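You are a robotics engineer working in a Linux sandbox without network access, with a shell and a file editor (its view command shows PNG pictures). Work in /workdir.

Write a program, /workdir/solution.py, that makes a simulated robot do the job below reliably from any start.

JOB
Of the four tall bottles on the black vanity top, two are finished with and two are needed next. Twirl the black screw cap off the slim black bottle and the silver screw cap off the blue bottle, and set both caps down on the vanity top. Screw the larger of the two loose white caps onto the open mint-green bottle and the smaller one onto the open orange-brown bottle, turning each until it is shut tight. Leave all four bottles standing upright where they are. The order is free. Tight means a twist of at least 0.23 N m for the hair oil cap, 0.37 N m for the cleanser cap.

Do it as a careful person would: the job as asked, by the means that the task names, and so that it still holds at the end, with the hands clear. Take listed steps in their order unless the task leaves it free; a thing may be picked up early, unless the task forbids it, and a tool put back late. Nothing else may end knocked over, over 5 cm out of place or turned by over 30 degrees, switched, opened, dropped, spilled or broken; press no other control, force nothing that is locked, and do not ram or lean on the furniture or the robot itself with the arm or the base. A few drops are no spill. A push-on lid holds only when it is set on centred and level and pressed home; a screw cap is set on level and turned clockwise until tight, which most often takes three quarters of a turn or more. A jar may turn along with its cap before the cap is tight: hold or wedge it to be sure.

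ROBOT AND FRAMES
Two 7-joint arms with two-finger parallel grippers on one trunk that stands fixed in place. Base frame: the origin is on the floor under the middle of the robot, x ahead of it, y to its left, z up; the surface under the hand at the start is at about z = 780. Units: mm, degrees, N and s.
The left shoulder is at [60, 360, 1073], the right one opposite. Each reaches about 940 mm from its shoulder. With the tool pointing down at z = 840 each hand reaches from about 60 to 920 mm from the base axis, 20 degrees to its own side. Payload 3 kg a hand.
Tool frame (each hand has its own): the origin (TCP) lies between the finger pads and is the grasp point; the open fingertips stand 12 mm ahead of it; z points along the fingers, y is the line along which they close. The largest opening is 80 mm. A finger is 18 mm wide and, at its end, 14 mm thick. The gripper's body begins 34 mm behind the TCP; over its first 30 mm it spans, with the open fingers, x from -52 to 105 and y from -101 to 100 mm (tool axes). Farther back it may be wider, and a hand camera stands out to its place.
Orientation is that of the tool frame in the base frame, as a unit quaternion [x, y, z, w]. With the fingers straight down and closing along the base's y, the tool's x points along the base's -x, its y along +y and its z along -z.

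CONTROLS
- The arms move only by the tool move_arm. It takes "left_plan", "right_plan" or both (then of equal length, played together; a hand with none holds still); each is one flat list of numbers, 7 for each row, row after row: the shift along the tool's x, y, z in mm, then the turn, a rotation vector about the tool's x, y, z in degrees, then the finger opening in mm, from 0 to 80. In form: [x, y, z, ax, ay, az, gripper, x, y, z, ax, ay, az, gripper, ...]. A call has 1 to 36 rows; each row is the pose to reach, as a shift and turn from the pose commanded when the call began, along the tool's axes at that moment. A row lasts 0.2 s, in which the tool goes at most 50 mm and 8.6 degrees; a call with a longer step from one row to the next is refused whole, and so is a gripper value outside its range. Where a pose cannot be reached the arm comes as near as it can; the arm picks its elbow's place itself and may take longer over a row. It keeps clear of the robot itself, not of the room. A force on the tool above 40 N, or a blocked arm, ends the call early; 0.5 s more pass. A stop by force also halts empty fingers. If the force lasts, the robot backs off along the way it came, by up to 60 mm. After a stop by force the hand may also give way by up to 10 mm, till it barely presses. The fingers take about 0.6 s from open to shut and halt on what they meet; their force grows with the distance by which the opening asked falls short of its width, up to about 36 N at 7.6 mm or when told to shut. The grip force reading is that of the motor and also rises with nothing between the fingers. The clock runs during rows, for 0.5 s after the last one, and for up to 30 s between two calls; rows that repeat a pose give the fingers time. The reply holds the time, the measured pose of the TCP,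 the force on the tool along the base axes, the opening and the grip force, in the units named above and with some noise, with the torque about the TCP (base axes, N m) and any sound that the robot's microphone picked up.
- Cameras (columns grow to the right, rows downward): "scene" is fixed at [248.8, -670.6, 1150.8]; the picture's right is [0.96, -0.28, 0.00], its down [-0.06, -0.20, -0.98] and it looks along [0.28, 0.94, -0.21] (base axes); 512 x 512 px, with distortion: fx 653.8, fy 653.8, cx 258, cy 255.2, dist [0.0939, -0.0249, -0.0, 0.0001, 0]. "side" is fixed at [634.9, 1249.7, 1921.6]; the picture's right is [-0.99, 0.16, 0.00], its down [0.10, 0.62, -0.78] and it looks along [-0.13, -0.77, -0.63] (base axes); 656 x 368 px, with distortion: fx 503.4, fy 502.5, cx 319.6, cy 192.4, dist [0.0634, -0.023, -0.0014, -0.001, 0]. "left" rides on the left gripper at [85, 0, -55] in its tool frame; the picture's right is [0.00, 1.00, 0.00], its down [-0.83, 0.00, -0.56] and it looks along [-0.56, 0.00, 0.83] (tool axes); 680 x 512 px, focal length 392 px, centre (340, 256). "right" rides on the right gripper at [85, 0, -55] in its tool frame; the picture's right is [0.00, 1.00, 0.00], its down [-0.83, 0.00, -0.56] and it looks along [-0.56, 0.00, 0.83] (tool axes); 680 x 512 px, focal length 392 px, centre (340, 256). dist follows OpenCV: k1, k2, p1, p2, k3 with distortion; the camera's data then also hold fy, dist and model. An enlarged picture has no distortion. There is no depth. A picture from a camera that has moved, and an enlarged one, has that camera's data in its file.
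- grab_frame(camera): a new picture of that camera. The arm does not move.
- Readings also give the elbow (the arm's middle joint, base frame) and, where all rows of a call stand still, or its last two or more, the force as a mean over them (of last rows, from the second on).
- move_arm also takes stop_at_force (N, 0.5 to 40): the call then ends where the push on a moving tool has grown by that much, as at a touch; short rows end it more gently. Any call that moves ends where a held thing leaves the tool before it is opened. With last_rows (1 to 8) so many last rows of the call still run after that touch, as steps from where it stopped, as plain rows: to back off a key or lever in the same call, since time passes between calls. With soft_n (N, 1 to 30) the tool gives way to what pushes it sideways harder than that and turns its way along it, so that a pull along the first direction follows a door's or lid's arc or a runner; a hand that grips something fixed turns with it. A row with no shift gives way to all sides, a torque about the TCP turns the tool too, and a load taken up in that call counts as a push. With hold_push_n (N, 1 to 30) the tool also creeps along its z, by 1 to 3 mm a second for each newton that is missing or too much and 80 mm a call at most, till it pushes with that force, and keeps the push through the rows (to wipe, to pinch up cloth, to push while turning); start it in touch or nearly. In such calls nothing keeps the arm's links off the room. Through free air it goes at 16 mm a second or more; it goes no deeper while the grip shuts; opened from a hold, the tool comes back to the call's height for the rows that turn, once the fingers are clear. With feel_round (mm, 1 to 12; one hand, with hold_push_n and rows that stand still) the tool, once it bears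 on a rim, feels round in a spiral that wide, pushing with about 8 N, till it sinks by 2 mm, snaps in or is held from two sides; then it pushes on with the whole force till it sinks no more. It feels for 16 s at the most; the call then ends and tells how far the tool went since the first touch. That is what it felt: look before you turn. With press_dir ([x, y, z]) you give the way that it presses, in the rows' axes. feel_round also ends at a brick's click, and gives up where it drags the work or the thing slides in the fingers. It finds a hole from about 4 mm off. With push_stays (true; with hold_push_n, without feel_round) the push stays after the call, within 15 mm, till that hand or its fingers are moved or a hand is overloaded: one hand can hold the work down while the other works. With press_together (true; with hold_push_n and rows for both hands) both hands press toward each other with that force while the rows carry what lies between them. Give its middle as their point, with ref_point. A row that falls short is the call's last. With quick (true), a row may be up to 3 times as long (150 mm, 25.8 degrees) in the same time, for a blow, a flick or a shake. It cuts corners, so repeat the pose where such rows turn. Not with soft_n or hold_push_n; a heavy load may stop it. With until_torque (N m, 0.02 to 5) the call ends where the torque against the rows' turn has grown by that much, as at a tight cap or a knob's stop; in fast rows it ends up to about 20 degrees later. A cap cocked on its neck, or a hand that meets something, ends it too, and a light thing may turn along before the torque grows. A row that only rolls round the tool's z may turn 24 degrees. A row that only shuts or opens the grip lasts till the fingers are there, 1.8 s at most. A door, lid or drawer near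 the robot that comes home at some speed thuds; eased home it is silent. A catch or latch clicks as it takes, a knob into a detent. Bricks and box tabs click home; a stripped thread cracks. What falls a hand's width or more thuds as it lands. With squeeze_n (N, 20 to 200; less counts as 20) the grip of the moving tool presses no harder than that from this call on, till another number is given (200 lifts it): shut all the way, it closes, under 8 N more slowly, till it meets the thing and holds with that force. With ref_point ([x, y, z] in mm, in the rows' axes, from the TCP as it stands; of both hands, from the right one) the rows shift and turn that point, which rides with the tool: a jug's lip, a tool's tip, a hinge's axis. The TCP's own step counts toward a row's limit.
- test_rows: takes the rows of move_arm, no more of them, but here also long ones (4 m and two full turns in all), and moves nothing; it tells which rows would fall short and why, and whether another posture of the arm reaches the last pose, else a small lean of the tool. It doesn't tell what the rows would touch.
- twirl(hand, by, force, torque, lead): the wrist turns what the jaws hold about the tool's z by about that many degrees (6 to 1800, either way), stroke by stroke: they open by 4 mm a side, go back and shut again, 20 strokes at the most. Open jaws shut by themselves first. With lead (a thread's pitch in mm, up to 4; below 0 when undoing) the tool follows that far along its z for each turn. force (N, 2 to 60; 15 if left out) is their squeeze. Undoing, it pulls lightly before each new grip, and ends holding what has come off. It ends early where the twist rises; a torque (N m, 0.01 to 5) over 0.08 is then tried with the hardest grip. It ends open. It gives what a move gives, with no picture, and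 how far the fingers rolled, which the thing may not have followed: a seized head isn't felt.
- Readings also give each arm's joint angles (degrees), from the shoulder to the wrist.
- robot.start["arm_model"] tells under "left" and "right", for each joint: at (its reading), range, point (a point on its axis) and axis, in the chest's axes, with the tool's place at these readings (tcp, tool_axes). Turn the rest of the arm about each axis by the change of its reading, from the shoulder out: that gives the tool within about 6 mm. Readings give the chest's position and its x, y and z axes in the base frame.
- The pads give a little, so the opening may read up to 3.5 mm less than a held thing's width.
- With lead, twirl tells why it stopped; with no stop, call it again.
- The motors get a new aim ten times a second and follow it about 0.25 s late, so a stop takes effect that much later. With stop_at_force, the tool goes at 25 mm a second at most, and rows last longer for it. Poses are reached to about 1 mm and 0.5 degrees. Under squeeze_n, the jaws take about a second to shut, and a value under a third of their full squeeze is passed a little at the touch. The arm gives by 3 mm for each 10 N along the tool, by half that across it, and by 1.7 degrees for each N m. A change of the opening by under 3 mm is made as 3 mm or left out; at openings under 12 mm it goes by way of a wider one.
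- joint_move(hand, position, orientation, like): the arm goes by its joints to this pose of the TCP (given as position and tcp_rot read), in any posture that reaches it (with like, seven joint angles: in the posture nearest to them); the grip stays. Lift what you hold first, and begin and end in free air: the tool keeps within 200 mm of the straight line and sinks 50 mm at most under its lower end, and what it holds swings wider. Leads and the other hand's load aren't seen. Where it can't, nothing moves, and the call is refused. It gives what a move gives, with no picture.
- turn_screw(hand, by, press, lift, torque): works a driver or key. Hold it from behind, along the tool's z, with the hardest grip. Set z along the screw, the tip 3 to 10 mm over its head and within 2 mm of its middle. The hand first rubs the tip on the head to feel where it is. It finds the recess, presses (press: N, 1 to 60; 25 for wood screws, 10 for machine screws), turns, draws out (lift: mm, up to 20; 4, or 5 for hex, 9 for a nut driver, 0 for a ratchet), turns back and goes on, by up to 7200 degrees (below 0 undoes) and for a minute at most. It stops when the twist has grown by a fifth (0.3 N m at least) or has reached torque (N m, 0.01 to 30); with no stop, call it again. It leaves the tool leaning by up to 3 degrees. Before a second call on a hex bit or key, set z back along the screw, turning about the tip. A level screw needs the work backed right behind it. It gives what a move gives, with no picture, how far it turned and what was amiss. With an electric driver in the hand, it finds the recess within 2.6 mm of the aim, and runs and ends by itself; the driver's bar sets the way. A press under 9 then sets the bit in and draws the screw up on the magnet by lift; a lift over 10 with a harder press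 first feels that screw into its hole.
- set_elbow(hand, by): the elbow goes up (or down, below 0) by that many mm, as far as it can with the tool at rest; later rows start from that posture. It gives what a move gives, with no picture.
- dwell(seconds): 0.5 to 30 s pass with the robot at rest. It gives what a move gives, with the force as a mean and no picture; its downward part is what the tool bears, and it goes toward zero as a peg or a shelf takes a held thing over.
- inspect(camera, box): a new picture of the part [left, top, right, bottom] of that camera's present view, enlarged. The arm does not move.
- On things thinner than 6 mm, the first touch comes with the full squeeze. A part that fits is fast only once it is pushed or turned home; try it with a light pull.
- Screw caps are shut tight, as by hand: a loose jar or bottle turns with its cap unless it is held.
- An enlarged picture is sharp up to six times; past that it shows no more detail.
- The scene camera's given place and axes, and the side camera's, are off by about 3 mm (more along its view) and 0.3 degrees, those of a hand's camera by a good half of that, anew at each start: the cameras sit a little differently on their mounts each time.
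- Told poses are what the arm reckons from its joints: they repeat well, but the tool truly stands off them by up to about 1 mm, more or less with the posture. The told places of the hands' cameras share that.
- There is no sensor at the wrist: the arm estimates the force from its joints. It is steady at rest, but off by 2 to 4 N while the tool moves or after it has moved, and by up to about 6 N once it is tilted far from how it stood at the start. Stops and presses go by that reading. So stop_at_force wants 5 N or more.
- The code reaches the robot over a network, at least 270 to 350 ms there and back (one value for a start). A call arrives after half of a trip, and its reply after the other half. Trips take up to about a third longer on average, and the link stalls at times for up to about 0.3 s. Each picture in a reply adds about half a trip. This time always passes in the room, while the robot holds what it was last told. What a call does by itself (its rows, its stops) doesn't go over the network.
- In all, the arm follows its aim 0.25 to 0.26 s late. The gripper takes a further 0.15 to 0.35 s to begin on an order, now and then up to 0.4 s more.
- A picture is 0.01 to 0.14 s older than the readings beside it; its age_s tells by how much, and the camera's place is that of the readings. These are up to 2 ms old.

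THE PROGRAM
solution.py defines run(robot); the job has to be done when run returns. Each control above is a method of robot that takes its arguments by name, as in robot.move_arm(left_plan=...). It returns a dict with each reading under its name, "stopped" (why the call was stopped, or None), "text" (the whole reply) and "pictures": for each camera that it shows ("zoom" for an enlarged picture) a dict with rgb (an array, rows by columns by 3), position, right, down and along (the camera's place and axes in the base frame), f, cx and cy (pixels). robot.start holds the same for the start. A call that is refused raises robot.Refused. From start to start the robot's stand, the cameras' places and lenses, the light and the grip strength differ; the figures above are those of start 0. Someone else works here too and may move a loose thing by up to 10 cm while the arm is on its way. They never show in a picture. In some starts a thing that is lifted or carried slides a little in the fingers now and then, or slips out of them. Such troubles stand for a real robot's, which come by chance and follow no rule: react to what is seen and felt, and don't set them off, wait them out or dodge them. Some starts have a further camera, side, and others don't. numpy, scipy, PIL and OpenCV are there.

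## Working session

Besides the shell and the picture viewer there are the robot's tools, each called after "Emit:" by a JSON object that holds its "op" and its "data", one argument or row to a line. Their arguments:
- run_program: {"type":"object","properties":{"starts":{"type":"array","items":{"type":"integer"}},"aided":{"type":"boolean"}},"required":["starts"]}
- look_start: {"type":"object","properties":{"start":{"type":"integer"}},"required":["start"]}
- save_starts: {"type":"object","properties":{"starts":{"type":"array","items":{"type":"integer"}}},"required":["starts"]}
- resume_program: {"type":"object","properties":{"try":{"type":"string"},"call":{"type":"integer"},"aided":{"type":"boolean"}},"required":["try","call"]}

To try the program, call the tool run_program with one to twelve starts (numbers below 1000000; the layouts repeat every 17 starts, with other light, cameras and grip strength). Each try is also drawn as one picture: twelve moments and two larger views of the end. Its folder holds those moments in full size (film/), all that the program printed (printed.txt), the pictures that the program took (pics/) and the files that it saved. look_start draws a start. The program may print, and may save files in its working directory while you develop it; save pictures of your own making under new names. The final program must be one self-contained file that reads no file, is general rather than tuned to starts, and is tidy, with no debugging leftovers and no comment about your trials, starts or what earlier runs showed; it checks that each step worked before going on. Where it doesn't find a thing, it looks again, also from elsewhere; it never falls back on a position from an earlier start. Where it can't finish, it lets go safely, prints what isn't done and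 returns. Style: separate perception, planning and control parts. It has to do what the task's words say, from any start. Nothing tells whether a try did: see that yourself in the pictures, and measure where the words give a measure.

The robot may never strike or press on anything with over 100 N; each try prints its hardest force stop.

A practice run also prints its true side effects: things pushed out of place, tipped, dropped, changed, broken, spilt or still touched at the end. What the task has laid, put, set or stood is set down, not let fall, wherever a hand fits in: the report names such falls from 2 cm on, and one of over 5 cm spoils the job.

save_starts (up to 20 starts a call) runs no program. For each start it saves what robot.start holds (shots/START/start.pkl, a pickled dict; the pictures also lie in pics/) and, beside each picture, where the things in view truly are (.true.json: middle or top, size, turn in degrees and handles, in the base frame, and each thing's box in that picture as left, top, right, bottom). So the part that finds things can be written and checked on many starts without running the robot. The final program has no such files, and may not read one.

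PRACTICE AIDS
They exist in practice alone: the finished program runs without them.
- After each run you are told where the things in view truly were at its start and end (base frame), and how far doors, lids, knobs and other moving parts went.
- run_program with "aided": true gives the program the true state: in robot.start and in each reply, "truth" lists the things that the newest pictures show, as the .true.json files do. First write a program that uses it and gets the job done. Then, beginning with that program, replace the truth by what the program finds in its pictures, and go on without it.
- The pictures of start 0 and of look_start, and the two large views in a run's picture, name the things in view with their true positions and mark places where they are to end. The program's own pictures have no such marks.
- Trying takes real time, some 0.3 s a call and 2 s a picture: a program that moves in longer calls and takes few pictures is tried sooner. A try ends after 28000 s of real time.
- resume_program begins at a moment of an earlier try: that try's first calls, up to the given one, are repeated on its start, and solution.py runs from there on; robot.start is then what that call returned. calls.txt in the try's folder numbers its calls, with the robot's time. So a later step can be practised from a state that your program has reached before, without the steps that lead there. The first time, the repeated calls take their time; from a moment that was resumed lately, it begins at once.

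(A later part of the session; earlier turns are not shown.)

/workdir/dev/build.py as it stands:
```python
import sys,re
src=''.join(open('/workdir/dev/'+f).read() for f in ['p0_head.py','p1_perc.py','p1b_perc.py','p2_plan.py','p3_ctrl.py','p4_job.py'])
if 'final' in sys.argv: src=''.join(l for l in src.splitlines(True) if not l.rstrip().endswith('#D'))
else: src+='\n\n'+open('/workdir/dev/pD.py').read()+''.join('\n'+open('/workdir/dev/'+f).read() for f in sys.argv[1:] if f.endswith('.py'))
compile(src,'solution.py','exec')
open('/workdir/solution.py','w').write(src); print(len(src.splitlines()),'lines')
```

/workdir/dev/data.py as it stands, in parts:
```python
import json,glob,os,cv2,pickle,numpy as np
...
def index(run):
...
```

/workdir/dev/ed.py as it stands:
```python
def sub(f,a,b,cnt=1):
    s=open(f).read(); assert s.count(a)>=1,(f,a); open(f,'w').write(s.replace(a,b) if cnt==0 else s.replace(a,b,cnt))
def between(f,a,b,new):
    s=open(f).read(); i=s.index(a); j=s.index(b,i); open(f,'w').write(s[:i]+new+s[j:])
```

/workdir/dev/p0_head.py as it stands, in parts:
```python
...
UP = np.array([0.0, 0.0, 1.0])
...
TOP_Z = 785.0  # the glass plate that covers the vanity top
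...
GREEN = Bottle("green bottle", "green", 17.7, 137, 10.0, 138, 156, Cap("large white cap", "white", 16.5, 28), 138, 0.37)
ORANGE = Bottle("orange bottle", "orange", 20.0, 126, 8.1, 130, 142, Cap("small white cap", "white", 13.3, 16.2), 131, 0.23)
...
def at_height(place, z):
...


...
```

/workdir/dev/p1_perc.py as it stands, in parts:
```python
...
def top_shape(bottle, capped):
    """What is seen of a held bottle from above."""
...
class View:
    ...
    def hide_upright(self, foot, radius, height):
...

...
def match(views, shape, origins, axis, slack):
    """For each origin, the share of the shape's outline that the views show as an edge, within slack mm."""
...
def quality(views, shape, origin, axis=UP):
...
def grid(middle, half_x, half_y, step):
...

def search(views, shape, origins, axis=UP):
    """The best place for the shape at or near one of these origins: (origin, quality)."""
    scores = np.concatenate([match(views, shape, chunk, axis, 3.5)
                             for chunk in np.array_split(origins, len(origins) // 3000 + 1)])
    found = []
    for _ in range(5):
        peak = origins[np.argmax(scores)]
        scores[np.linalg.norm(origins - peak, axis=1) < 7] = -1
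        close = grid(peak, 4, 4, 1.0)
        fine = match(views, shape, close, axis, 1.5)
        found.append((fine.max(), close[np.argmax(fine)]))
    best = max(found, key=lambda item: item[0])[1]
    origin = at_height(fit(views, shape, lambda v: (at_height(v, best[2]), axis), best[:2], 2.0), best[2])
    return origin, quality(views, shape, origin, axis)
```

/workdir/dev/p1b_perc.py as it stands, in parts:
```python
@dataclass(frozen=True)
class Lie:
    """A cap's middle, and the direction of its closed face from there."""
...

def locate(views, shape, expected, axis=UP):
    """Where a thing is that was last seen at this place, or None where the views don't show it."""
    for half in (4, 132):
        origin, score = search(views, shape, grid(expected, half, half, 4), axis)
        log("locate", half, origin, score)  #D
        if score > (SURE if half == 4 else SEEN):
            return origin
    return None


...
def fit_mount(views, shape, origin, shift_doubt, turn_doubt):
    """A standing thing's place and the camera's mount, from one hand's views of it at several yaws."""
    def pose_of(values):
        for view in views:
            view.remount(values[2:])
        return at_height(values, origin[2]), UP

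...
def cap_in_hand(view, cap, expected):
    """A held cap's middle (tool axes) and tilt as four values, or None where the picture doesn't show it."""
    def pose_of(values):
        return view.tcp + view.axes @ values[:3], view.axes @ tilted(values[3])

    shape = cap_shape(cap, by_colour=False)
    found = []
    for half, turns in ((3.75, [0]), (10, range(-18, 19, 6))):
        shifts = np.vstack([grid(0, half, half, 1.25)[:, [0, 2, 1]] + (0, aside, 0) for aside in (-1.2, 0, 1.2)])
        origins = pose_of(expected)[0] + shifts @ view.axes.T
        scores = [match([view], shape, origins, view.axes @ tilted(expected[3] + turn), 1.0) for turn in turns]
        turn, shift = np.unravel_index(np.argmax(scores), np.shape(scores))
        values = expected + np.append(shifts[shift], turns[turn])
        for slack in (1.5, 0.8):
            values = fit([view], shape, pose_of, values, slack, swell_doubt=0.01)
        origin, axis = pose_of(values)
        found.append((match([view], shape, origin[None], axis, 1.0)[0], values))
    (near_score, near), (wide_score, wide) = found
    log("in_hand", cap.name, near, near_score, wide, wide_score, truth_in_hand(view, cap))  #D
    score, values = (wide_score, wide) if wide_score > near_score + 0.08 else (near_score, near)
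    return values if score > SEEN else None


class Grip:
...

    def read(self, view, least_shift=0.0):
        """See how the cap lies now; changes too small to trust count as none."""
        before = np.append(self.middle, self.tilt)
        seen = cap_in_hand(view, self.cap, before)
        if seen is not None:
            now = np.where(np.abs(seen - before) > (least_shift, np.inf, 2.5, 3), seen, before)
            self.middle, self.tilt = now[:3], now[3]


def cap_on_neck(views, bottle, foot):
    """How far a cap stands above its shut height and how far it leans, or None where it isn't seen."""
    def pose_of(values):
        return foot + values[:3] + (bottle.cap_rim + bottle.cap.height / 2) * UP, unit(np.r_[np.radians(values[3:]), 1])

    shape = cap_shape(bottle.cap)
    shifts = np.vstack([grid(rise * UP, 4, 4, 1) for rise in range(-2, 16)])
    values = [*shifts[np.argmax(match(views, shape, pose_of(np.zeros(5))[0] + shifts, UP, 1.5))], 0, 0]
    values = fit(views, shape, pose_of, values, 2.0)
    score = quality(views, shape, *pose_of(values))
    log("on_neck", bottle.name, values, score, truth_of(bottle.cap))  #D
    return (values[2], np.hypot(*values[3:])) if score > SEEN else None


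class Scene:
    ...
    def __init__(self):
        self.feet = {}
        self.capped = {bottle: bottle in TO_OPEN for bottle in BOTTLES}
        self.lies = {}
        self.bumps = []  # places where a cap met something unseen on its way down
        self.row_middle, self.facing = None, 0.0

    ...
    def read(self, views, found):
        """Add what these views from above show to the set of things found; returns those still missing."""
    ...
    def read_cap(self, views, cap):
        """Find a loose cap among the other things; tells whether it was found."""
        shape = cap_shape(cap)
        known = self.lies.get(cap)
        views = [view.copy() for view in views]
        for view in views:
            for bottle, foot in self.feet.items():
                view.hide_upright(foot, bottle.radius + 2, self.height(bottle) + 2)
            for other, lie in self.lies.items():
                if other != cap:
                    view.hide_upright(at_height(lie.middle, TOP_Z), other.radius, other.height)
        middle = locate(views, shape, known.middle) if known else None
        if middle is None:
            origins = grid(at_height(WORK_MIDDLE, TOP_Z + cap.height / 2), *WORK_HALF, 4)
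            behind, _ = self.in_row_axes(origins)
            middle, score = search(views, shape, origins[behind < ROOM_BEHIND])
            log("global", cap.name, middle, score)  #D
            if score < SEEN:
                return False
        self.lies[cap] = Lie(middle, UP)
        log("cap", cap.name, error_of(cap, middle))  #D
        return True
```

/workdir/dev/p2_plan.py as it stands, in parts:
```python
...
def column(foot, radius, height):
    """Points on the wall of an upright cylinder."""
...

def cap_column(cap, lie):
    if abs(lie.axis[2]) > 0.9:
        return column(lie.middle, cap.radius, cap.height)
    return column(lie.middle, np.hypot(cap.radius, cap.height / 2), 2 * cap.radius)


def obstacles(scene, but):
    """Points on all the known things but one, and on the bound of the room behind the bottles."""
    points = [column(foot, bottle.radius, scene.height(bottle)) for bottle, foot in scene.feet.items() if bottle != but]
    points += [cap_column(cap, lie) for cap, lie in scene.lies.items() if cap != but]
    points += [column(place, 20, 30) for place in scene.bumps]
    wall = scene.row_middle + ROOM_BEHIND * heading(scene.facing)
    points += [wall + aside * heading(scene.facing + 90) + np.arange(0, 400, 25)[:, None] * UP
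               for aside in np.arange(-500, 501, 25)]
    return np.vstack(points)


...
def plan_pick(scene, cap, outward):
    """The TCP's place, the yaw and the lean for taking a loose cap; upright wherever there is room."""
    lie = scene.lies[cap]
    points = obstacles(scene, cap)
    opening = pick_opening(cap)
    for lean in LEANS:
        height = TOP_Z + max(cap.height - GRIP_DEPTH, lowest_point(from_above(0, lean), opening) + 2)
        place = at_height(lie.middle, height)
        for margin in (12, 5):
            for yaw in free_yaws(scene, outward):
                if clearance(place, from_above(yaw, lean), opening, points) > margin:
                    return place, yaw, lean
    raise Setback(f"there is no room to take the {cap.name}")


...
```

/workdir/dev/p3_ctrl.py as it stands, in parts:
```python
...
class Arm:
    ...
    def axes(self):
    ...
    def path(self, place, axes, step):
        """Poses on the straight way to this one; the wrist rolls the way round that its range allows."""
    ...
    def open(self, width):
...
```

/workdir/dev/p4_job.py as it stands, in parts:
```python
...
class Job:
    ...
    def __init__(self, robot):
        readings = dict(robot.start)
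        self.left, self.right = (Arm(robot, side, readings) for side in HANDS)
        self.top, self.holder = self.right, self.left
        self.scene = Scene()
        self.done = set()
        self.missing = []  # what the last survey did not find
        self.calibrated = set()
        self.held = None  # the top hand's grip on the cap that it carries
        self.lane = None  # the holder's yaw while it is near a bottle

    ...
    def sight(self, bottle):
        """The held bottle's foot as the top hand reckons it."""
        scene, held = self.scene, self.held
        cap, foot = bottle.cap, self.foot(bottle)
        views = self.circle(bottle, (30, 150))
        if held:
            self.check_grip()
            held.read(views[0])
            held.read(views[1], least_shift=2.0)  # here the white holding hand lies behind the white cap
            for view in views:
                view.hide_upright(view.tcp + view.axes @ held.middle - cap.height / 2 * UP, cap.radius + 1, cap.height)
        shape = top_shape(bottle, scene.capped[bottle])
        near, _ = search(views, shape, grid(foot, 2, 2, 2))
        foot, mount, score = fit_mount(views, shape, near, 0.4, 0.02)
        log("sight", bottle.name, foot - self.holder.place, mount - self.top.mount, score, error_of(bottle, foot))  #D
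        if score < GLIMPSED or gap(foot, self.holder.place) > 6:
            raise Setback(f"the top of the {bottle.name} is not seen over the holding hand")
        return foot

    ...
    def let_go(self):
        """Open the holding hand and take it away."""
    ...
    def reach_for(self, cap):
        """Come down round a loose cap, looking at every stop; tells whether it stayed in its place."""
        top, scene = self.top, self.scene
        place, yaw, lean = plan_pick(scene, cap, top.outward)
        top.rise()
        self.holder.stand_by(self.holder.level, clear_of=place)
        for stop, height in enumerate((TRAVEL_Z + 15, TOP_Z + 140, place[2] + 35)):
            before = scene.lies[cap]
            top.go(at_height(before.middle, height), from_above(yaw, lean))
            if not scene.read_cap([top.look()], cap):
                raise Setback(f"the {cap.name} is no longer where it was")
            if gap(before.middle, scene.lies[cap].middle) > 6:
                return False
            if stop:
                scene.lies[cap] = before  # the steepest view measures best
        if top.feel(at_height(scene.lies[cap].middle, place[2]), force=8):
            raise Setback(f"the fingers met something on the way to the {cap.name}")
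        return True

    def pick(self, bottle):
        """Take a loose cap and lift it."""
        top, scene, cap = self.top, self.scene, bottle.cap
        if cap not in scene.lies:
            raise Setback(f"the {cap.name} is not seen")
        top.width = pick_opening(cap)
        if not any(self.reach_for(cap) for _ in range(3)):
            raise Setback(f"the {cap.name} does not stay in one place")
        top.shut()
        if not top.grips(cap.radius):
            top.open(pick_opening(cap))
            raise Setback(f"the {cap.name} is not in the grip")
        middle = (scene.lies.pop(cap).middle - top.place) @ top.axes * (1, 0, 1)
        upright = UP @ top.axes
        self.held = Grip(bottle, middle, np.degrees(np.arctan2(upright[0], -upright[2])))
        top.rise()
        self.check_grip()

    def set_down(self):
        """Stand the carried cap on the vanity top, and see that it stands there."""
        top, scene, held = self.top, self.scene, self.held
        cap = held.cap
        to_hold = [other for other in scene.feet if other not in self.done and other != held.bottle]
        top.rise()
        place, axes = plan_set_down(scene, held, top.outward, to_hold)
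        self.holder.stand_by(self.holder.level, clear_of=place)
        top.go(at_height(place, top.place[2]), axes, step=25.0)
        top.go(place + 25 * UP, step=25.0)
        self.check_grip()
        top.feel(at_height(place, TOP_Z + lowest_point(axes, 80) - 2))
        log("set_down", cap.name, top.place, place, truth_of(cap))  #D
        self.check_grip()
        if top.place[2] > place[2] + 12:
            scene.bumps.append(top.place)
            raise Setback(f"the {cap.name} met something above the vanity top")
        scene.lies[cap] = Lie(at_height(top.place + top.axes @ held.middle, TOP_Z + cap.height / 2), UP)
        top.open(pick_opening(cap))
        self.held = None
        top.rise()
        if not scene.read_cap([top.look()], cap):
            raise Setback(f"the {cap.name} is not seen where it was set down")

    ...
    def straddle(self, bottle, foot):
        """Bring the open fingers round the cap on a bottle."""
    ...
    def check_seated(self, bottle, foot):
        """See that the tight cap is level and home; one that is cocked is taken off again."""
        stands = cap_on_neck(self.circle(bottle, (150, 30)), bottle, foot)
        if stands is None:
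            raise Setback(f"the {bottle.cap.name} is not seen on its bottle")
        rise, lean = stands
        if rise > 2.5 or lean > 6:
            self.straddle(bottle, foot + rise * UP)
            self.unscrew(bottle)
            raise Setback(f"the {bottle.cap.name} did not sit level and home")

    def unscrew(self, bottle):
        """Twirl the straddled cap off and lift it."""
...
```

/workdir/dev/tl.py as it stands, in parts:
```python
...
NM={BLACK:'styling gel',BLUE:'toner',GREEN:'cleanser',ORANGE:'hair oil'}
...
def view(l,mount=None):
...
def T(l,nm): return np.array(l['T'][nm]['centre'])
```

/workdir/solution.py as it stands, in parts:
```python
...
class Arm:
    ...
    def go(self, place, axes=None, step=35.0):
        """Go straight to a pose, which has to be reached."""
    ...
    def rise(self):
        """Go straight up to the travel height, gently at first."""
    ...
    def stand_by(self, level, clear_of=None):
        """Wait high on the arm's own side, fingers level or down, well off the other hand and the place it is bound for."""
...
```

View /workdir/v/a.png

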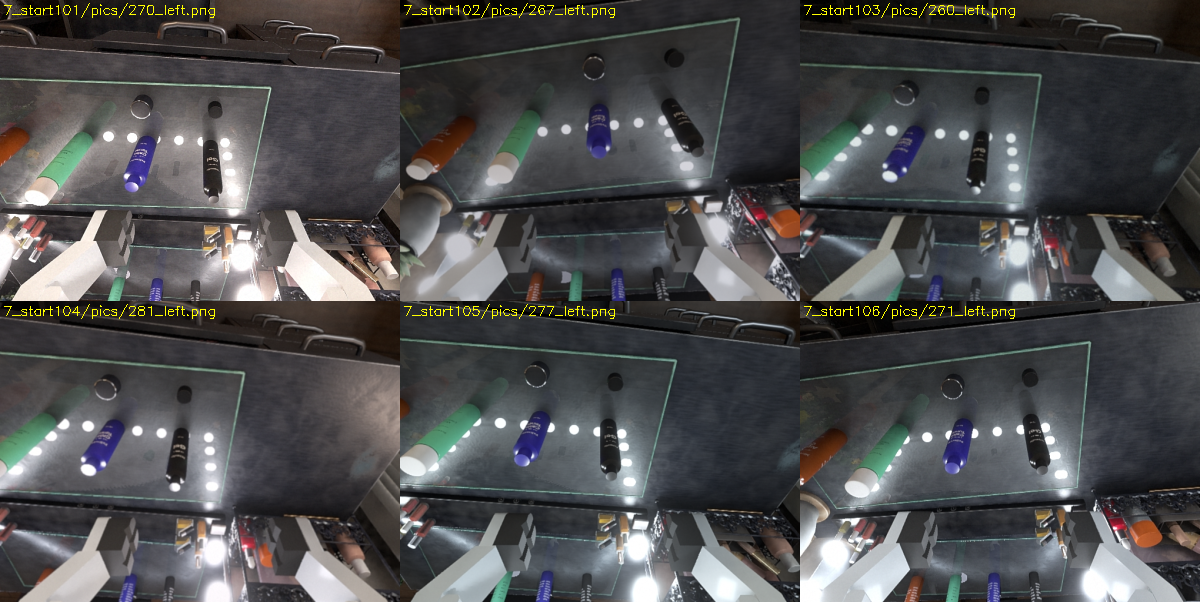

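```bash
cd /workdir/dev; cat > t10.py <<'EOF'
from tl import *
import re
out={GREEN:[],ORANGE:[]}
for d in sorted(glob.glob('/workdir/runs/01[89]_*'))+['/workdir/runs/023_start2','/workdir/runs/026_start5']:
    L=index(os.path.basename(d))
    for i,l in enumerate(L[:-1]):
        if l['tag']=='circle' and L[i-1]['tag']=='hold' and l['cam']=='right' and l['pose']['right'][2]<34:
            b=GREEN if l['pose']['right'][2]>30 else ORANGE; row=[]
            vs=[view(l),view(L[i+1])]; est=[]
            for v,ll in zip(vs,(l,L[i+1])):
                r=cap_in_hand(v,b.cap,np.array([0,0,b.cap.height/2-2,0.])); est.append(np.full(4,np.nan) if r is None else r)
                v.hide_upright(v.tcp+v.axes@[0,0,b.cap.height/2-2]-b.cap.height/2*UP,b.cap.radius+1,b.cap.height)
            f=at_height(T(ll,NM[b]+' bottle'),TOP_Z); sh=top_shape(b,False)
            near,_=search(vs,sh,grid(f,2,2,2)); ft,_,_=fit_mount(vs,sh,near,.4,.02)
            tr=(T(ll,NM[b]+' cap')-v.tcp)@v.axes; e=(ft-f)@v.axes
            out[b].append([est[0][0],est[1][0],tr[0],e[0],e[0]+tr[0],e[0]+tr[0]-est[0][0],e[0]+tr[0]-est[1][0],e[1]+tr[1]])
print('est0 est1 true sightx net_none net0 net1 nety')
for b,a in out.items(): a=np.array(a); print(b.name,len(a)); print(np.nanmean(a,0)); print(np.nanstd(a,0))
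EOF
python3 t10.py
```

```text
est0 est1 true sightx net_none net0 net1 nety
green bottle 11
[ 0.59  0.36  0.62 -0.02  0.6   0.01  0.24 -0.21]
[0.66 0.69 0.83 0.31 0.9  0.59 0.35 0.61]
orange bottle 11
[ 1.6   1.    0.38 -0.16  0.22 -1.38 -0.79 -0.35]
[0.59 0.55 0.74 0.31 0.82 0.75 0.55 0.49]
```

```bash
cd /workdir/dev; for r in "13.5, 16.2" "13.5, 16.0"; do sed -i -E "s/\"white\", 13\.[0-9]+, 16\.[0-9]\)/\"white\", $r)/" p0_head.py; echo $r; python3 t10.py | tail -2; done
```

```text
13.5, 16.2
[ 0.64  0.08  0.38 -0.16  0.22 -0.42  0.14 -0.35]
[0.59 0.5  0.74 0.31 0.82 0.76 0.6  0.49]
13.5, 16.0
[ 0.82  0.36  0.38 -0.16  0.22 -0.6  -0.14 -0.35]
[0.59 0.62 0.74 0.31 0.82 0.75 0.67 0.49]
```

```bash
cd /workdir/dev; sed -i -E 's/"white", 13\.[0-9]+, 16\.[0-9]\)/"white", 13.5, 16.2)/' p0_head.py; cat > e11.py <<'EOF'
from ed import *
P,J,L,C='p1b_perc.py','p4_job.py','p2_plan.py','p3_ctrl.py'
between(P,'    def read(self, view, least','def cap_on_neck','''    def read(self, views):
        """See how the cap lies now; changes of depth and tilt too small to trust count as none."""
        before = np.append(self.middle, self.tilt)
        seen = [values for values in (cap_in_hand(view, self.cap, before) for view in views) if values is not None]
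        if seen:
            latest = np.mean([values for values in seen if np.abs(values - seen[-1]).max() < 2], 0)
            now = np.where(np.abs(latest - before) > (0, np.inf, 2.5, 3), latest, before)
            self.middle, self.tilt = now[:3], now[3]


''')
between(J,'            held.read(views[0])\n','            for view in views:\n                view.hide_up','            held.read(views)\n')
# loose caps always stand upright: a place is enough
between(P,'@dataclass(frozen=True)\nclass Lie','def locate','')
sub(P,'self.lies = {}','self.lies = {}  # the loose caps\' middles')
sub(P,'''for other, lie in self.lies.items():''','for other, place in self.lies.items():')
sub(P,'at_height(lie.middle, TOP_Z)','at_height(place, TOP_Z)')
sub(P,'        known = self.lies.get(cap)\n','')
sub(P,'locate(views, shape, known.middle) if known else None','locate(views, shape, self.lies[cap]) if cap in self.lies else None')
sub(P,'Lie(middle, UP)','middle')
sub(P,'def locate(views, shape, expected, axis=UP):','def locate(views, shape, expected):')
sub(P,'grid(expected, half, half, 4), axis)','grid(expected, half, half, 4))')
Q='p1_perc.py'
between(Q,'def search(','    found = []\n    for _ in range(5)','''def search(views, shape, origins):
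    """The best place for the upright shape at or near one of these origins: (origin, quality)."""
    scores = np.concatenate([match(views, shape, chunk, UP, 3.5)
                             for chunk in np.array_split(origins, len(origins) // 3000 + 1)])
''')
sub(Q,'match(views, shape, close, axis, 1.5)','match(views, shape, close, UP, 1.5)')
sub(Q,'(at_height(v, best[2]), axis)','(at_height(v, best[2]), UP)')
sub(Q,'return origin, quality(views, shape, origin, axis)','return origin, quality(views, shape, origin)')
between(L,'def cap_column','def obstacles','')
sub(L,'[cap_column(cap, lie) for cap, lie in','[column(middle, cap.radius, cap.height) for cap, middle in')
sub(L,'    lie = scene.lies[cap]\n','')
sub(L,'at_height(lie.middle, height)','at_height(scene.lies[cap], height)')
sub(J,'before.middle','before',0)
sub(J,'scene.lies[cap].middle','scene.lies[cap]',0)
sub(J,'scene.lies.pop(cap).middle','scene.lies.pop(cap)')
sub(J,'Lie(at_height(top.place + top.axes @ held.middle, TOP_Z + cap.height / 2), UP)','at_height(top.place + top.axes @ held.middle, TOP_Z + cap.height / 2)')
for f in (P,J,L): sub(f,'.lies','.middles',0)
sub(P,"self.feet = {}\n","self.feet = {}  # of the bottles\n")
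sub(P,"# the loose caps' middles","# of the loose caps")
sub(J,'''        rise, lean = stands
        if rise > 2.5 or lean > 6:
            self.straddle(bottle, foot + rise * UP)
            self.unscrew(bottle)
''','''        rise, lean = stands
        if rise > 2.5 or lean > 6:
            if self.redone.count(bottle) < 2:
                self.redone.append(bottle)
                self.straddle(bottle, foot + rise * UP)
                self.unscrew(bottle)
''')
sub(J,'''        self.missing = [] ''','''        self.redone = []  # a bottle for each time that its cocked cap was taken off again
        self.missing = [] ''')
EOF
python3 e11.py; python3 build.py final; cd ..; grep -n "Lie\b\|log(\|#D" solution.py; awk 'length>125{print FILENAME": "FNR": "length}' solution.py; python3 -m pyflakes solution.py 2>&1 | head; python3 - <<'EOF'
import re,ast
s=open('/workdir/solution.py').read(); t=ast.parse(s)
names=set()
for n in ast.walk(t):
    if isinstance(n,(ast.FunctionDef,ast.ClassDef)): names.add(n.name)
    if isinstance(n,ast.Name) and isinstance(n.ctx,ast.Store): names.add(n.id)
print([n for n in names if len(re.findall(r'\b'+n+r'\b',s))<2])
EOF
sed -n '/def clear_hands/,$p' solution.py | head -24
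```

```text
1255 lines
197:                value = np.log(self.rgb.min(2) + 15) / 0.3
199:                value = -np.log(self.rgb.max(2) + 10) / 0.3
201:                value = np.log(self.rgb + 15) / 0.35
python3.13: No module named pyflakes
[]
    def clear_hands(self):
        """Leave whatever the hands are at, setting a carried cap down."""
        top = self.top
        if self.held and not top.grips(self.held.cap.radius):
            self.held = None
        if not self.held and top.width == 0:
            top.open(top.opening + 10)
        if not self.held and top.place[2] < TRAVEL_Z - 40:
            self.leave_cap()
        if not top.level:
            top.rise()
        if self.lane is not None:
            top.go(top.place, from_above(self.scene.facing))
        if self.holder.level:
            self.let_go()
        if self.held:
            self.set_down()

    def recover(self):
        """Clear the hands and find all things anew."""
        for _ in range(3):
            try:
                self.clear_hands()
                self.survey()
```

```bash
cd /workdir/dev; python3 - <<'EOF'
from ed import *
J='p4_job.py'
sub(J,'''        try:
            if self.held:
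                top.go(at_height(self.scene.front_spot''','''        try:
            top.rise()
            self.let_go()
            if self.held:
                top.go(at_height(self.scene.front_spot''')
sub(J,'''                top.rise()
            self.let_go()
            top.stand_by(top.level)''','''                top.rise()
            top.stand_by(top.level)''')
EOF
python3 build.py final; cp ../solution.py final_v1.py
```

```text
1256 lines
```

Emit:
{"op": "run_program", "data": {
  "starts": [2011,3134,4257,5380,6503,7626]
}}

```text
start 2011: the program ran to its end; ended at 542 s after 240 calls; force stops 0; side effects: none; picture: runs/028_start2011/film.png
truly, at the start (base frame, mm): styling gel bottle middle [621.0, 194.0, 861.0], turned -88.0 degrees; toner bottle middle [625.0, 64.0, 851.0], turned -88.0 degrees; cleanser bottle middle [629.0, -66.0, 863.0], turned -88.0 degrees; hair oil bottle middle [633.0, -196.0, 856.0], turned -88.0 degrees; styling gel cap middle [621.0, 194.0, 932.0], turned -88.0 degrees; toner cap middle [625.0, 64.0, 914.0], turned -88.0 degrees; hair oil cap middle [543.0, -200.0, 793.0], turned -88.0 degrees; dahlia hair clip middle [480.0, -499.0, 796.0], turned -131.0 degrees; lily hair clip middle [827.0, -566.0, 1095.0], turned -131.0 degrees; potted succulent middle [833.0, -375.0, 880.0], turned -88.0 degrees; dahlia hair clip middle [773.0, -620.0, 1074.0], turned -131.0 degrees; lily hair clip middle [850.0, -543.0, 1042.0], turned -131.0 degrees; cleanser cap middle [539.0, -70.0, 799.0], turned -88.0 degrees; mini claw clip middle [862.0, -533.0, 1088.0], turned -131.0 degrees; mini claw clip middle [893.0, -498.0, 1118.0], turned -131.0 degrees; claw clip jaw middle [887.0, -499.0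, 1020.0], turned to -0.0 degrees (shut 0.0, open 38.0)
truly, at the end (base frame, mm): styling gel bottle middle [621.0, 194.0, 861.0], turned -88.0 degrees; toner bottle middle [625.0, 64.0, 851.0], turned -88.0 degrees; cleanser bottle middle [629.0, -67.0, 863.0], turned -88.0 degrees; hair oil bottle middle [633.0, -196.0, 856.0], turned -88.0 degrees; hair oil cap middle [633.0, -196.0, 924.0], turned 157.0 degrees; cleanser cap middle [629.0, -67.0, 937.0], turned 155.0 degrees; buffing brush middle [834.0, 403.0, 1224.0], turned -88.0 degrees; liner brush middle [833.0, 440.0, 1223.0], turned -88.0 degrees; styling gel cap middle [531.0, 190.0, 797.0], turned -127.0 degrees; brush holder middle [870.0, 407.0, 1183.0], turned -88.0 degrees; brow pencil cap middle [860.0, 435.0, 1063.0], turned -88.0 degrees; powder brush middle [859.0, 372.0, 1232.0], turned -88.0 degrees; dahlia hair clip middle [480.0, -499.0, 796.0], turned -131.0 degrees; lip gloss cap middle [878.0, 443.0, 1069.0], turned -88.0 degrees; trinket box middle [871.0, 393.0, 996.0], turned -88.0 degrees; blush brush middle [883.0, 394.0, 1228.0], turned -88.0 degrees
truly, parts that move: claw clip jaw turns from 0 (shut) to 38 (open) degrees: -0 at the start, -0 to -0 on the way, -0 at the end; mirror dimmer key slides from 0 (shut) to 2 (open) mm: -0 at the start, -0 to -0 on the way, -0 at the end; mirror power key slides from 0 (shut) to 2 (open) mm: -0 at the start, -0 to -0 on the way, -0 at the end; mirror colour key slides from 0 (shut) to 2 (open) mm: -0 at the start, -0 to -0 on the way, -0 at the end; wide vanity drawer slides from 0 (shut) to 281 (open) mm: 24 at the start, 24 to 24 on the way, 24 at the end; contour palette lid turns from 0 (shut) to 130 (open) degrees: -0 at the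 start, -0 to -0 on the way, -0 at the end; end vanity drawer slides from 0 (shut) to 281 (open) mm: 0 at the start, 0 to 0 on the way, 0 at the end; blush palette lid turns from 0 (shut) to 130 (open) degrees: -0 at the start, -0 to -0 on the way, -0 at the end
The large white cap bore a twist of 0.49 N m.
The small white cap bore a twist of 0.46 N m.
Done: two bottles uncapped, two shut tight.

start 3134: the program ran to its end; ended at 528 s after 224 calls; force stops 0; side effects: none; picture: runs/028_start3134/film.png
truly, at the start (base frame, mm): styling gel bottle middle [549.0, 271.0, 861.0], turned -85.0 degrees; toner bottle middle [560.0, 141.0, 851.0], turned -85.0 degrees; cleanser bottle middle [572.0, 12.0, 863.0], turned -85.0 degrees; hair oil bottle middle [583.0, -118.0, 856.0], turned -85.0 degrees; styling gel cap middle [549.0, 271.0, 932.0], turned -85.0 degrees; toner cap middle [560.0, 141.0, 914.0], turned -85.0 degrees; hair oil cap middle [494.0, -127.0, 793.0], turned -85.0 degrees; trinket box lid middle [786.0, 485.0, 1029.0], turned to -0.0 degrees (shut 0.0, open 95.0); cleanser cap middle [482.0, 3.0, 799.0], turned -85.0 degrees; brow pencil cap middle [773.0, 526.0, 1063.0], turned -85.0 degrees; trinket box middle [786.0, 485.0, 996.0], turned -85.0 degrees; serum cap middle [753.0, 460.0, 906.0], turned -85.0 degrees; cuticle oil cap middle [788.0, 361.0, 864.0], turned -85.0 degrees; brow pencil middle [770.0, 555.0, 1021.0], turned -85.0 degrees; potted succulent middle [794.0, -284.0, 880.0], turned -85.0 degrees; night cream cap middle [752.0, 510.0, 891.0], turned -85.0 degrees
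truly, at the end (base frame, mm): styling gel bottle middle [549.0, 271.0, 861.0], turned -84.0 degrees; toner bottle middle [560.0, 141.0, 851.0], turned -85.0 degrees; cleanser bottle middle [571.0, 11.0, 863.0], turned -85.0 degrees; hair oil bottle middle [583.0, -117.0, 856.0], turned -85.0 degrees; hair oil cap middle [583.0, -117.0, 924.0], turned 163.0 degrees; dahlia hair clip middle [748.0, -532.0, 1074.0], turned -128.0 degrees; lily hair clip middle [799.0, -475.0, 1095.0], turned -128.0 degrees; lily hair clip middle [729.0, -562.0, 1193.0], turned -128.0 degrees; rose hair clip middle [826.0, -434.0, 1163.0], turned -128.0 degrees; mini claw clip middle [786.0, -498.0, 1177.0], turned -128.0 degrees; trinket box lid middle [786.0, 485.0, 1029.0], turned to -0.0 degrees (shut 0.0, open 95.0); claw clip middle [698.0, -599.0, 1120.0], turned -128.0 degrees; lily hair clip middle [821.0, -450.0, 1042.0], turned -128.0 degrees; claw clip middle [742.0, -541.0, 1241.0], turned -128.0 degrees; mini claw clip middle [832.0, -440.0, 1088.0], turned -128.0 degrees; styling gel cap middle [462.0, 262.0, 797.0], turned -116.0 degrees
truly, parts that move: trinket box lid turns from 0 (shut) to 95 (open) degrees: -0 at the start, -0 to -0 on the way, -0 at the end; claw clip jaw turns from 0 (shut) to 38 (open) degrees: -0 at the start, -0 to -0 on the way, -0 at the end; claw clip jaw turns from 0 (shut) to 38 (open) degrees: -0 at the start, -0 to -0 on the way, -0 at the end; claw clip jaw turns from 0 (shut) to 38 (open) degrees: -0 at the start, -0 to -0 on the way, -0 at the end; mirror power key slides from 0 (shut) to 2 (open) mm: -0 at the start, -0 to -0 on the way, -0 at the end; mirror dimmer key slides from 0 (shut) to 2 (open) mm: -0 at the start, -0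 to -0 on the way, -0 at the end; mirror colour key slides from 0 (shut) to 2 (open) mm: -0 at the start, -0 to -0 on the way, -0 at the end; end vanity drawer slides from 0 (shut) to 281 (open) mm: 0 at the start, 0 to 0 on the way, 0 at the end
The large white cap bore a twist of 0.58 N m.
The small white cap bore a twist of 0.40 N m.
Done: two bottles uncapped, two shut tight.

start 4257: the program ran to its end; ended at 519 s after 229 calls; force stops 0; side effects: none; picture: runs/028_start4257/film.png
truly, at the start (base frame, mm): styling gel bottle middle [624.0, 184.0, 861.0], turned -86.0 degrees; toner bottle middle [633.0, 55.0, 851.0], turned -86.0 degrees; cleanser bottle middle [641.0, -75.0, 863.0], turned -86.0 degrees; hair oil bottle middle [650.0, -205.0, 856.0], turned -86.0 degrees; styling gel cap middle [624.0, 184.0, 932.0], turned -86.0 degrees; buffing brush middle [829.0, 402.0, 1224.0], turned -86.0 degrees; trinket box lid middle [866.0, 393.0, 1029.0], turned to -0.0 degrees (shut 0.0, open 95.0); brow pencil cap middle [854.0, 434.0, 1063.0], turned -86.0 degrees; brush holder middle [865.0, 407.0, 1183.0], turned -86.0 degrees; liner brush middle [827.0, 439.0, 1223.0], turned -86.0 degrees; powder brush middle [855.0, 372.0, 1232.0], turned -86.0 degrees; trinket box middle [866.0, 393.0, 996.0], turned -86.0 degrees; lip gloss cap middle [872.0, 443.0, 1069.0], turned -86.0 degrees; hair oil cap middle [560.0, -212.0, 793.0], turned -86.0 degrees; serum cap middle [833.0, 369.0, 906.0], turned -86.0 degrees; blush brush middle [878.0, 394.0, 1228.0], turned -86.0 degrees
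truly, at the end (base frame, mm): styling gel bottle middle [624.0, 184.0, 861.0], turned -86.0 degrees; toner bottle middle [633.0, 55.0, 851.0], turned -86.0 degrees; cleanser bottle middle [641.0, -75.0, 863.0], turned -87.0 degrees; hair oil bottle middle [650.0, -204.0, 856.0], turned -86.0 degrees; hair oil cap middle [650.0, -204.0, 924.0], turned 166.0 degrees; cleanser cap middle [641.0, -75.0, 937.0], turned 167.0 degrees; buffing brush middle [829.0, 402.0, 1224.0], turned -86.0 degrees; liner brush middle [827.0, 439.0, 1223.0], turned -86.0 degrees; brow pencil cap middle [854.0, 434.0, 1063.0], turned -86.0 degrees; brush holder middle [865.0, 407.0, 1183.0], turned -86.0 degrees; styling gel cap middle [538.0, 179.0, 797.0], turned -116.0 degrees; powder brush middle [855.0, 372.0, 1232.0], turned -86.0 degrees; trinket box lid middle [866.0, 393.0, 1029.0], turned to -0.0 degrees (shut 0.0, open 95.0); eyeshadow brush middle [851.0, 444.0, 1238.0], turned -86.0 degrees; lip gloss cap middle [872.0, 443.0, 1069.0], turned -86.0 degrees; eye pencil middle [831.0, 514.0, 1026.0], turned -86.0 degrees
truly, parts that move: trinket box lid turns from 0 (shut) to 95 (open) degrees: -0 at the start, -0 to -0 on the way, -0 at the end; claw clip jaw turns from 0 (shut) to 38 (open) degrees: -0 at the start, -0 to -0 on the way, -0 at the end; mirror dimmer key slides from 0 (shut) to 2 (open) mm: -0 at the start, -0 to -0 on the way, -0 at the end; mirror power key slides from 0 (shut) to 2 (open) mm: -0 at the start, -0 to -0 on the way, -0 at the end; mirror colour key slides from 0 (shut) to 2 (open) mm: -0 at the start, -0 to -0 on the way, -0 at the end; wide vanity drawer slides from 0 (shut) to 281 (open) mm: 24 at the start, 24 to 24 on the way, 24 at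 the end; contour palette lid turns from 0 (shut) to 130 (open) degrees: -0 at the start, -0 to -0 on the way, -0 at the end; end vanity drawer slides from 0 (shut) to 281 (open) mm: 0 at the start, 0 to 0 on the way, 0 at the end
The large white cap bore a twist of 0.55 N m.
The small white cap bore a twist of 0.44 N m.
Done: two bottles uncapped, two shut tight.

start 5380: the program ran to its end; ended at 708 s after 330 calls; force stops 0; side effects: none; picture: runs/028_start5380/film.png
truly, at the start (base frame, mm): styling gel bottle middle [637.0, 189.0, 861.0], turned -91.0 degrees; toner bottle middle [635.0, 59.0, 851.0], turned -91.0 degrees; cleanser bottle middle [633.0, -71.0, 863.0], turned -91.0 degrees; hair oil bottle middle [630.0, -201.0, 856.0], turned -91.0 degrees; styling gel cap middle [637.0, 189.0, 932.0], turned -91.0 degrees; toner cap middle [635.0, 59.0, 914.0], turned -91.0 degrees; trinket box lid middle [896.0, 376.0, 1029.0], turned to -0.0 degrees (shut 0.0, open 95.0); buffing brush middle [859.0, 388.0, 1224.0], turned -91.0 degrees; brow pencil cap middle [887.0, 418.0, 1063.0], turned -91.0 degrees; brush holder middle [896.0, 390.0, 1183.0], turned -91.0 degrees; trinket box middle [896.0, 376.0, 996.0], turned -91.0 degrees; liner brush middle [860.0, 425.0, 1223.0], turned -91.0 degrees; powder brush middle [883.0, 356.0, 1232.0], turned -91.0 degrees; serum cap middle [860.0, 355.0, 906.0], turned -91.0 degrees; lip gloss cap middle [906.0, 426.0, 1069.0], turned -91.0 degrees; blush brush middle [908.0, 376.0, 1228.0], turned -91.0 degrees
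truly, at the end (base frame, mm): styling gel bottle middle [637.0, 189.0, 861.0], turned -91.0 degrees; toner bottle middle [635.0, 59.0, 851.0], turned -90.0 degrees; cleanser bottle middle [633.0, -71.0, 863.0], turned -96.0 degrees; hair oil bottle middle [631.0, -201.0, 856.0], turned -92.0 degrees; hair oil cap middle [631.0, -201.0, 924.0], turned 170.0 degrees; cleanser cap middle [633.0, -71.0, 937.0], turned 155.0 degrees; styling gel cap middle [551.0, 191.0, 797.0], turned -156.0 degrees; buffing brush middle [859.0, 388.0, 1224.0], turned -91.0 degrees; liner brush middle [860.0, 425.0, 1223.0], turned -91.0 degrees; dahlia hair clip middle [463.0, -496.0, 796.0], turned -134.0 degrees; rose hair clip middle [837.0, -542.0, 1163.0], turned -134.0 degrees; lily hair clip middle [807.0, -579.0, 1095.0], turned -134.0 degrees; powder brush middle [883.0, 356.0, 1232.0], turned -91.0 degrees; brow pencil cap middle [887.0, 418.0, 1063.0], turned -91.0 degrees; brush holder middle [896.0, 390.0, 1183.0], turned -91.0 degrees; dahlia hair clip middle [750.0, -631.0, 1074.0], turned -134.0 degrees
truly, parts that move: trinket box lid turns from 0 (shut) to 95 (open) degrees: -0 at the start, -0 to -0 on the way, -0 at the end; claw clip jaw turns from 0 (shut) to 38 (open) degrees: -0 at the start, -0 to -0 on the way, -0 at the end; mirror power key slides from 0 (shut) to 2 (open) mm: -0 at the start, -0 to -0 on the way, -0 at the end; mirror dimmer key slides from 0 (shut) to 2 (open) mm: -0 at the start, -0 to -0 on the way, -0 at the end; mirror colour key slides from 0 (shut) to 2 (open) mm: -0 at the start, -0 to -0 on the way, -0 at the end; wide vanity drawer slides from 0 (shut) to 281 (open) mm: 24 at the start, 24 to 24 on the way, 24 at the end;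 contour palette lid turns from 0 (shut) to 130 (open) degrees: -0 at the start, -0 to -0 on the way, -0 at the end; end vanity drawer slides from 0 (shut) to 281 (open) mm: 0 at the start, 0 to 0 on the way, 0 at the end
The large white cap bore a twist of 0.44 N m.
The small white cap bore a twist of 0.34 N m.
Done: two bottles uncapped, two shut tight.

start 6503: the program ran to its end; ended at 494 s after 216 calls; force stops 0; side effects: none; picture: runs/028_start6503/film.png
truly, at the start (base frame, mm): styling gel bottle middle [552.0, 285.0, 861.0], turned -85.0 degrees; toner bottle middle [564.0, 155.0, 851.0], turned -85.0 degrees; cleanser bottle middle [576.0, 26.0, 863.0], turned -85.0 degrees; hair oil bottle middle [588.0, -103.0, 856.0], turned -85.0 degrees; styling gel cap middle [552.0, 285.0, 932.0], turned -85.0 degrees; toner cap middle [564.0, 155.0, 914.0], turned -85.0 degrees; hair oil cap middle [499.0, -113.0, 793.0], turned -85.0 degrees; cleanser cap middle [487.0, 17.0, 799.0], turned -85.0 degrees; trinket box lid middle [789.0, 500.0, 1029.0], turned to -0.0 degrees (shut 0.0, open 95.0); potted succulent middle [799.0, -269.0, 880.0], turned -85.0 degrees; trinket box middle [789.0, 500.0, 996.0], turned -85.0 degrees; serum cap middle [756.0, 475.0, 906.0], turned -85.0 degrees; cherry lip oil cap middle [828.0, -123.0, 848.0], turned -85.0 degrees; coral lip oil cap middle [843.0, -104.0, 861.0], turned -85.0 degrees; glass plate middle [607.0, 89.0, 782.0], turned -83.0 degrees; lemon lip oil cap middle [834.0, -163.0, 847.0], turned -85.0 degrees
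truly, at the end (base frame, mm): styling gel bottle middle [552.0, 285.0, 861.0], turned -85.0 degrees; toner bottle middle [564.0, 155.0, 851.0], turned -85.0 degrees; cleanser bottle middle [576.0, 27.0, 863.0], turned -84.0 degrees; hair oil bottle middle [588.0, -103.0, 856.0], turned -85.0 degrees; hair oil cap middle [588.0, -103.0, 924.0], turned 163.0 degrees; dahlia hair clip middle [754.0, -517.0, 1074.0], turned -128.0 degrees; lily hair clip middle [735.0, -548.0, 1193.0], turned -128.0 degrees; lily hair clip middle [805.0, -460.0, 1095.0], turned -128.0 degrees; mini claw clip middle [791.0, -484.0, 1177.0], turned -128.0 degrees; rose hair clip middle [831.0, -419.0, 1163.0], turned -128.0 degrees; claw clip jaw middle [714.0, -580.0, 1139.0], turned to -0.0 degrees (shut 0.0, open 38.0); claw clip middle [704.0, -584.0, 1120.0], turned -128.0 degrees; claw clip middle [747.0, -526.0, 1241.0], turned -128.0 degrees; lily hair clip middle [827.0, -435.0, 1042.0], turned -128.0 degrees; styling gel cap middle [465.0, 278.0, 797.0], turned -115.0 degrees; mini claw clip middle [838.0, -425.0, 1088.0], turned -128.0 degrees
truly, parts that move: trinket box lid turns from 0 (shut) to 95 (open) degrees: -0 at the start, -0 to -0 on the way, -0 at the end; claw clip jaw turns from 0 (shut) to 38 (open) degrees: -0 at the start, -0 to -0 on the way, -0 at the end; claw clip jaw turns from 0 (shut) to 38 (open) degrees: -0 at the start, -0 to -0 on the way, -0 at the end; claw clip jaw turns from 0 (shut) to 38 (open) degrees: -0 at the start, -0 to -0 on the way, -0 at the end; mirror power key slides from 0 (shut) to 2 (open) mm: -0 at the start, -0 to -0 on the way, -0 at the end; mirror dimmer key slides from 0 (shut) to 2 (open) mm: -0 at the start, -0 to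 -0 on the way, -0 at the end; mirror colour key slides from 0 (shut) to 2 (open) mm: -0 at the start, -0 to -0 on the way, -0 at the end; end vanity drawer slides from 0 (shut) to 281 (open) mm: 0 at the start, 0 to 0 on the way, 0 at the end
The large white cap bore a twist of 0.57 N m.
The small white cap bore a twist of 0.44 N m.
Done: two bottles uncapped, two shut tight.

start 7626: the program ran to its end; ended at 508 s after 225 calls; force stops 0; side effects: none; picture: runs/028_start7626/film.png
truly, at the start (base frame, mm): styling gel bottle middle [639.0, 125.0, 861.0], turned -92.0 degrees; toner bottle middle [635.0, -5.0, 851.0], turned -92.0 degrees; cleanser bottle middle [632.0, -135.0, 863.0], turned -92.0 degrees; hair oil bottle middle [629.0, -265.0, 856.0], turned -92.0 degrees; styling gel cap middle [639.0, 125.0, 932.0], turned -92.0 degrees; toner cap middle [635.0, -5.0, 914.0], turned -92.0 degrees; rose hair clip middle [833.0, -607.0, 1163.0], turned -135.0 degrees; lily hair clip middle [802.0, -645.0, 1095.0], turned -135.0 degrees; dahlia hair clip middle [745.0, -696.0, 1074.0], turned -135.0 degrees; mini claw clip middle [786.0, -667.0, 1177.0], turned -134.0 degrees; lily hair clip middle [827.0, -623.0, 1042.0], turned -135.0 degrees; mini claw clip middle [839.0, -614.0, 1088.0], turned -135.0 degrees; buffing brush middle [863.0, 322.0, 1224.0], turned -92.0 degrees; potted succulent middle [819.0, -455.0, 880.0], turned -92.0 degrees; lily hair clip middle [723.0, -724.0, 1193.0], turned -135.0 degrees; powder brush middle [886.0, 290.0, 1232.0], turned -91.0 degrees
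truly, at the end (base frame, mm): styling gel bottle middle [640.0, 124.0, 861.0], turned -90.0 degrees; toner bottle middle [635.0, -6.0, 851.0], turned -92.0 degrees; cleanser bottle middle [635.0, -135.0, 863.0], turned -92.0 degrees; hair oil bottle middle [629.0, -265.0, 856.0], turned -92.0 degrees; hair oil cap middle [629.0, -265.0, 924.0], turned 155.0 degrees; cleanser cap middle [635.0, -135.0, 937.0], turned 156.0 degrees; buffing brush middle [863.0, 322.0, 1224.0], turned -92.0 degrees; liner brush middle [864.0, 359.0, 1223.0], turned -91.0 degrees; brow pencil cap middle [891.0, 352.0, 1063.0], turned -91.0 degrees; brush holder middle [899.0, 324.0, 1183.0], turned -91.0 degrees; black perfume bottle middle [862.0, 490.0, 1177.0], turned -92.0 degrees; styling gel cap middle [552.0, 129.0, 797.0], turned -120.0 degrees; eyeshadow brush middle [888.0, 362.0, 1238.0], turned -91.0 degrees; eye pencil cap middle [876.0, 470.0, 1073.0], turned -91.0 degrees; powder brush middle [886.0, 290.0, 1232.0], turned -91.0 degrees; trinket box lid middle [899.0, 310.0, 1029.0], turned to -0.0 degrees (shut 0.0, open 95.0)
truly, parts that move: claw clip jaw turns from 0 (shut) to 38 (open) degrees: -0 at the start, -0 to -0 on the way, -0 at the end; mirror power key slides from 0 (shut) to 2 (open) mm: -0 at the start, -0 to -0 on the way, -0 at the end; mirror dimmer key slides from 0 (shut) to 2 (open) mm: -0 at the start, -0 to -0 on the way, -0 at the end; mirror colour key slides from 0 (shut) to 2 (open) mm: -0 at the start, -0 to -0 on the way, -0 at the end; wide vanity drawer slides from 0 (shut) to 281 (open) mm: 24 at the start, 24 to 24 on the way, 24 at the end; contour palette lid turns from 0 (shut) to 130 (open) degrees: -0 at the start, -0 to -0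 on the way, -0 at the end; end vanity drawer slides from 0 (shut) to 281 (open) mm: 0 at the start, 0 to 0 on the way, 0 at the end; trinket box lid turns from 0 (shut) to 95 (open) degrees: -0 at the start, -0 to -0 on the way, -0 at the end
The large white cap bore a twist of 0.66 N m.
The small white cap bore a twist of 0.36 N m.
Done: two bottles uncapped, two shut tight.
```

```bash
cd /workdir && cmp solution.py dev/final_v1.py && wc -l solution.py && ls runs | tail -10 && ls runs/028_start2011
```

```text
1256 solution.py
027_start103
027_start104
027_start105
027_start106
028_start2011
028_start3134
028_start4257
028_start5380
028_start6503
028_start7626
calls.txt
film
film.png
pics
printed.txt
solution.py
```

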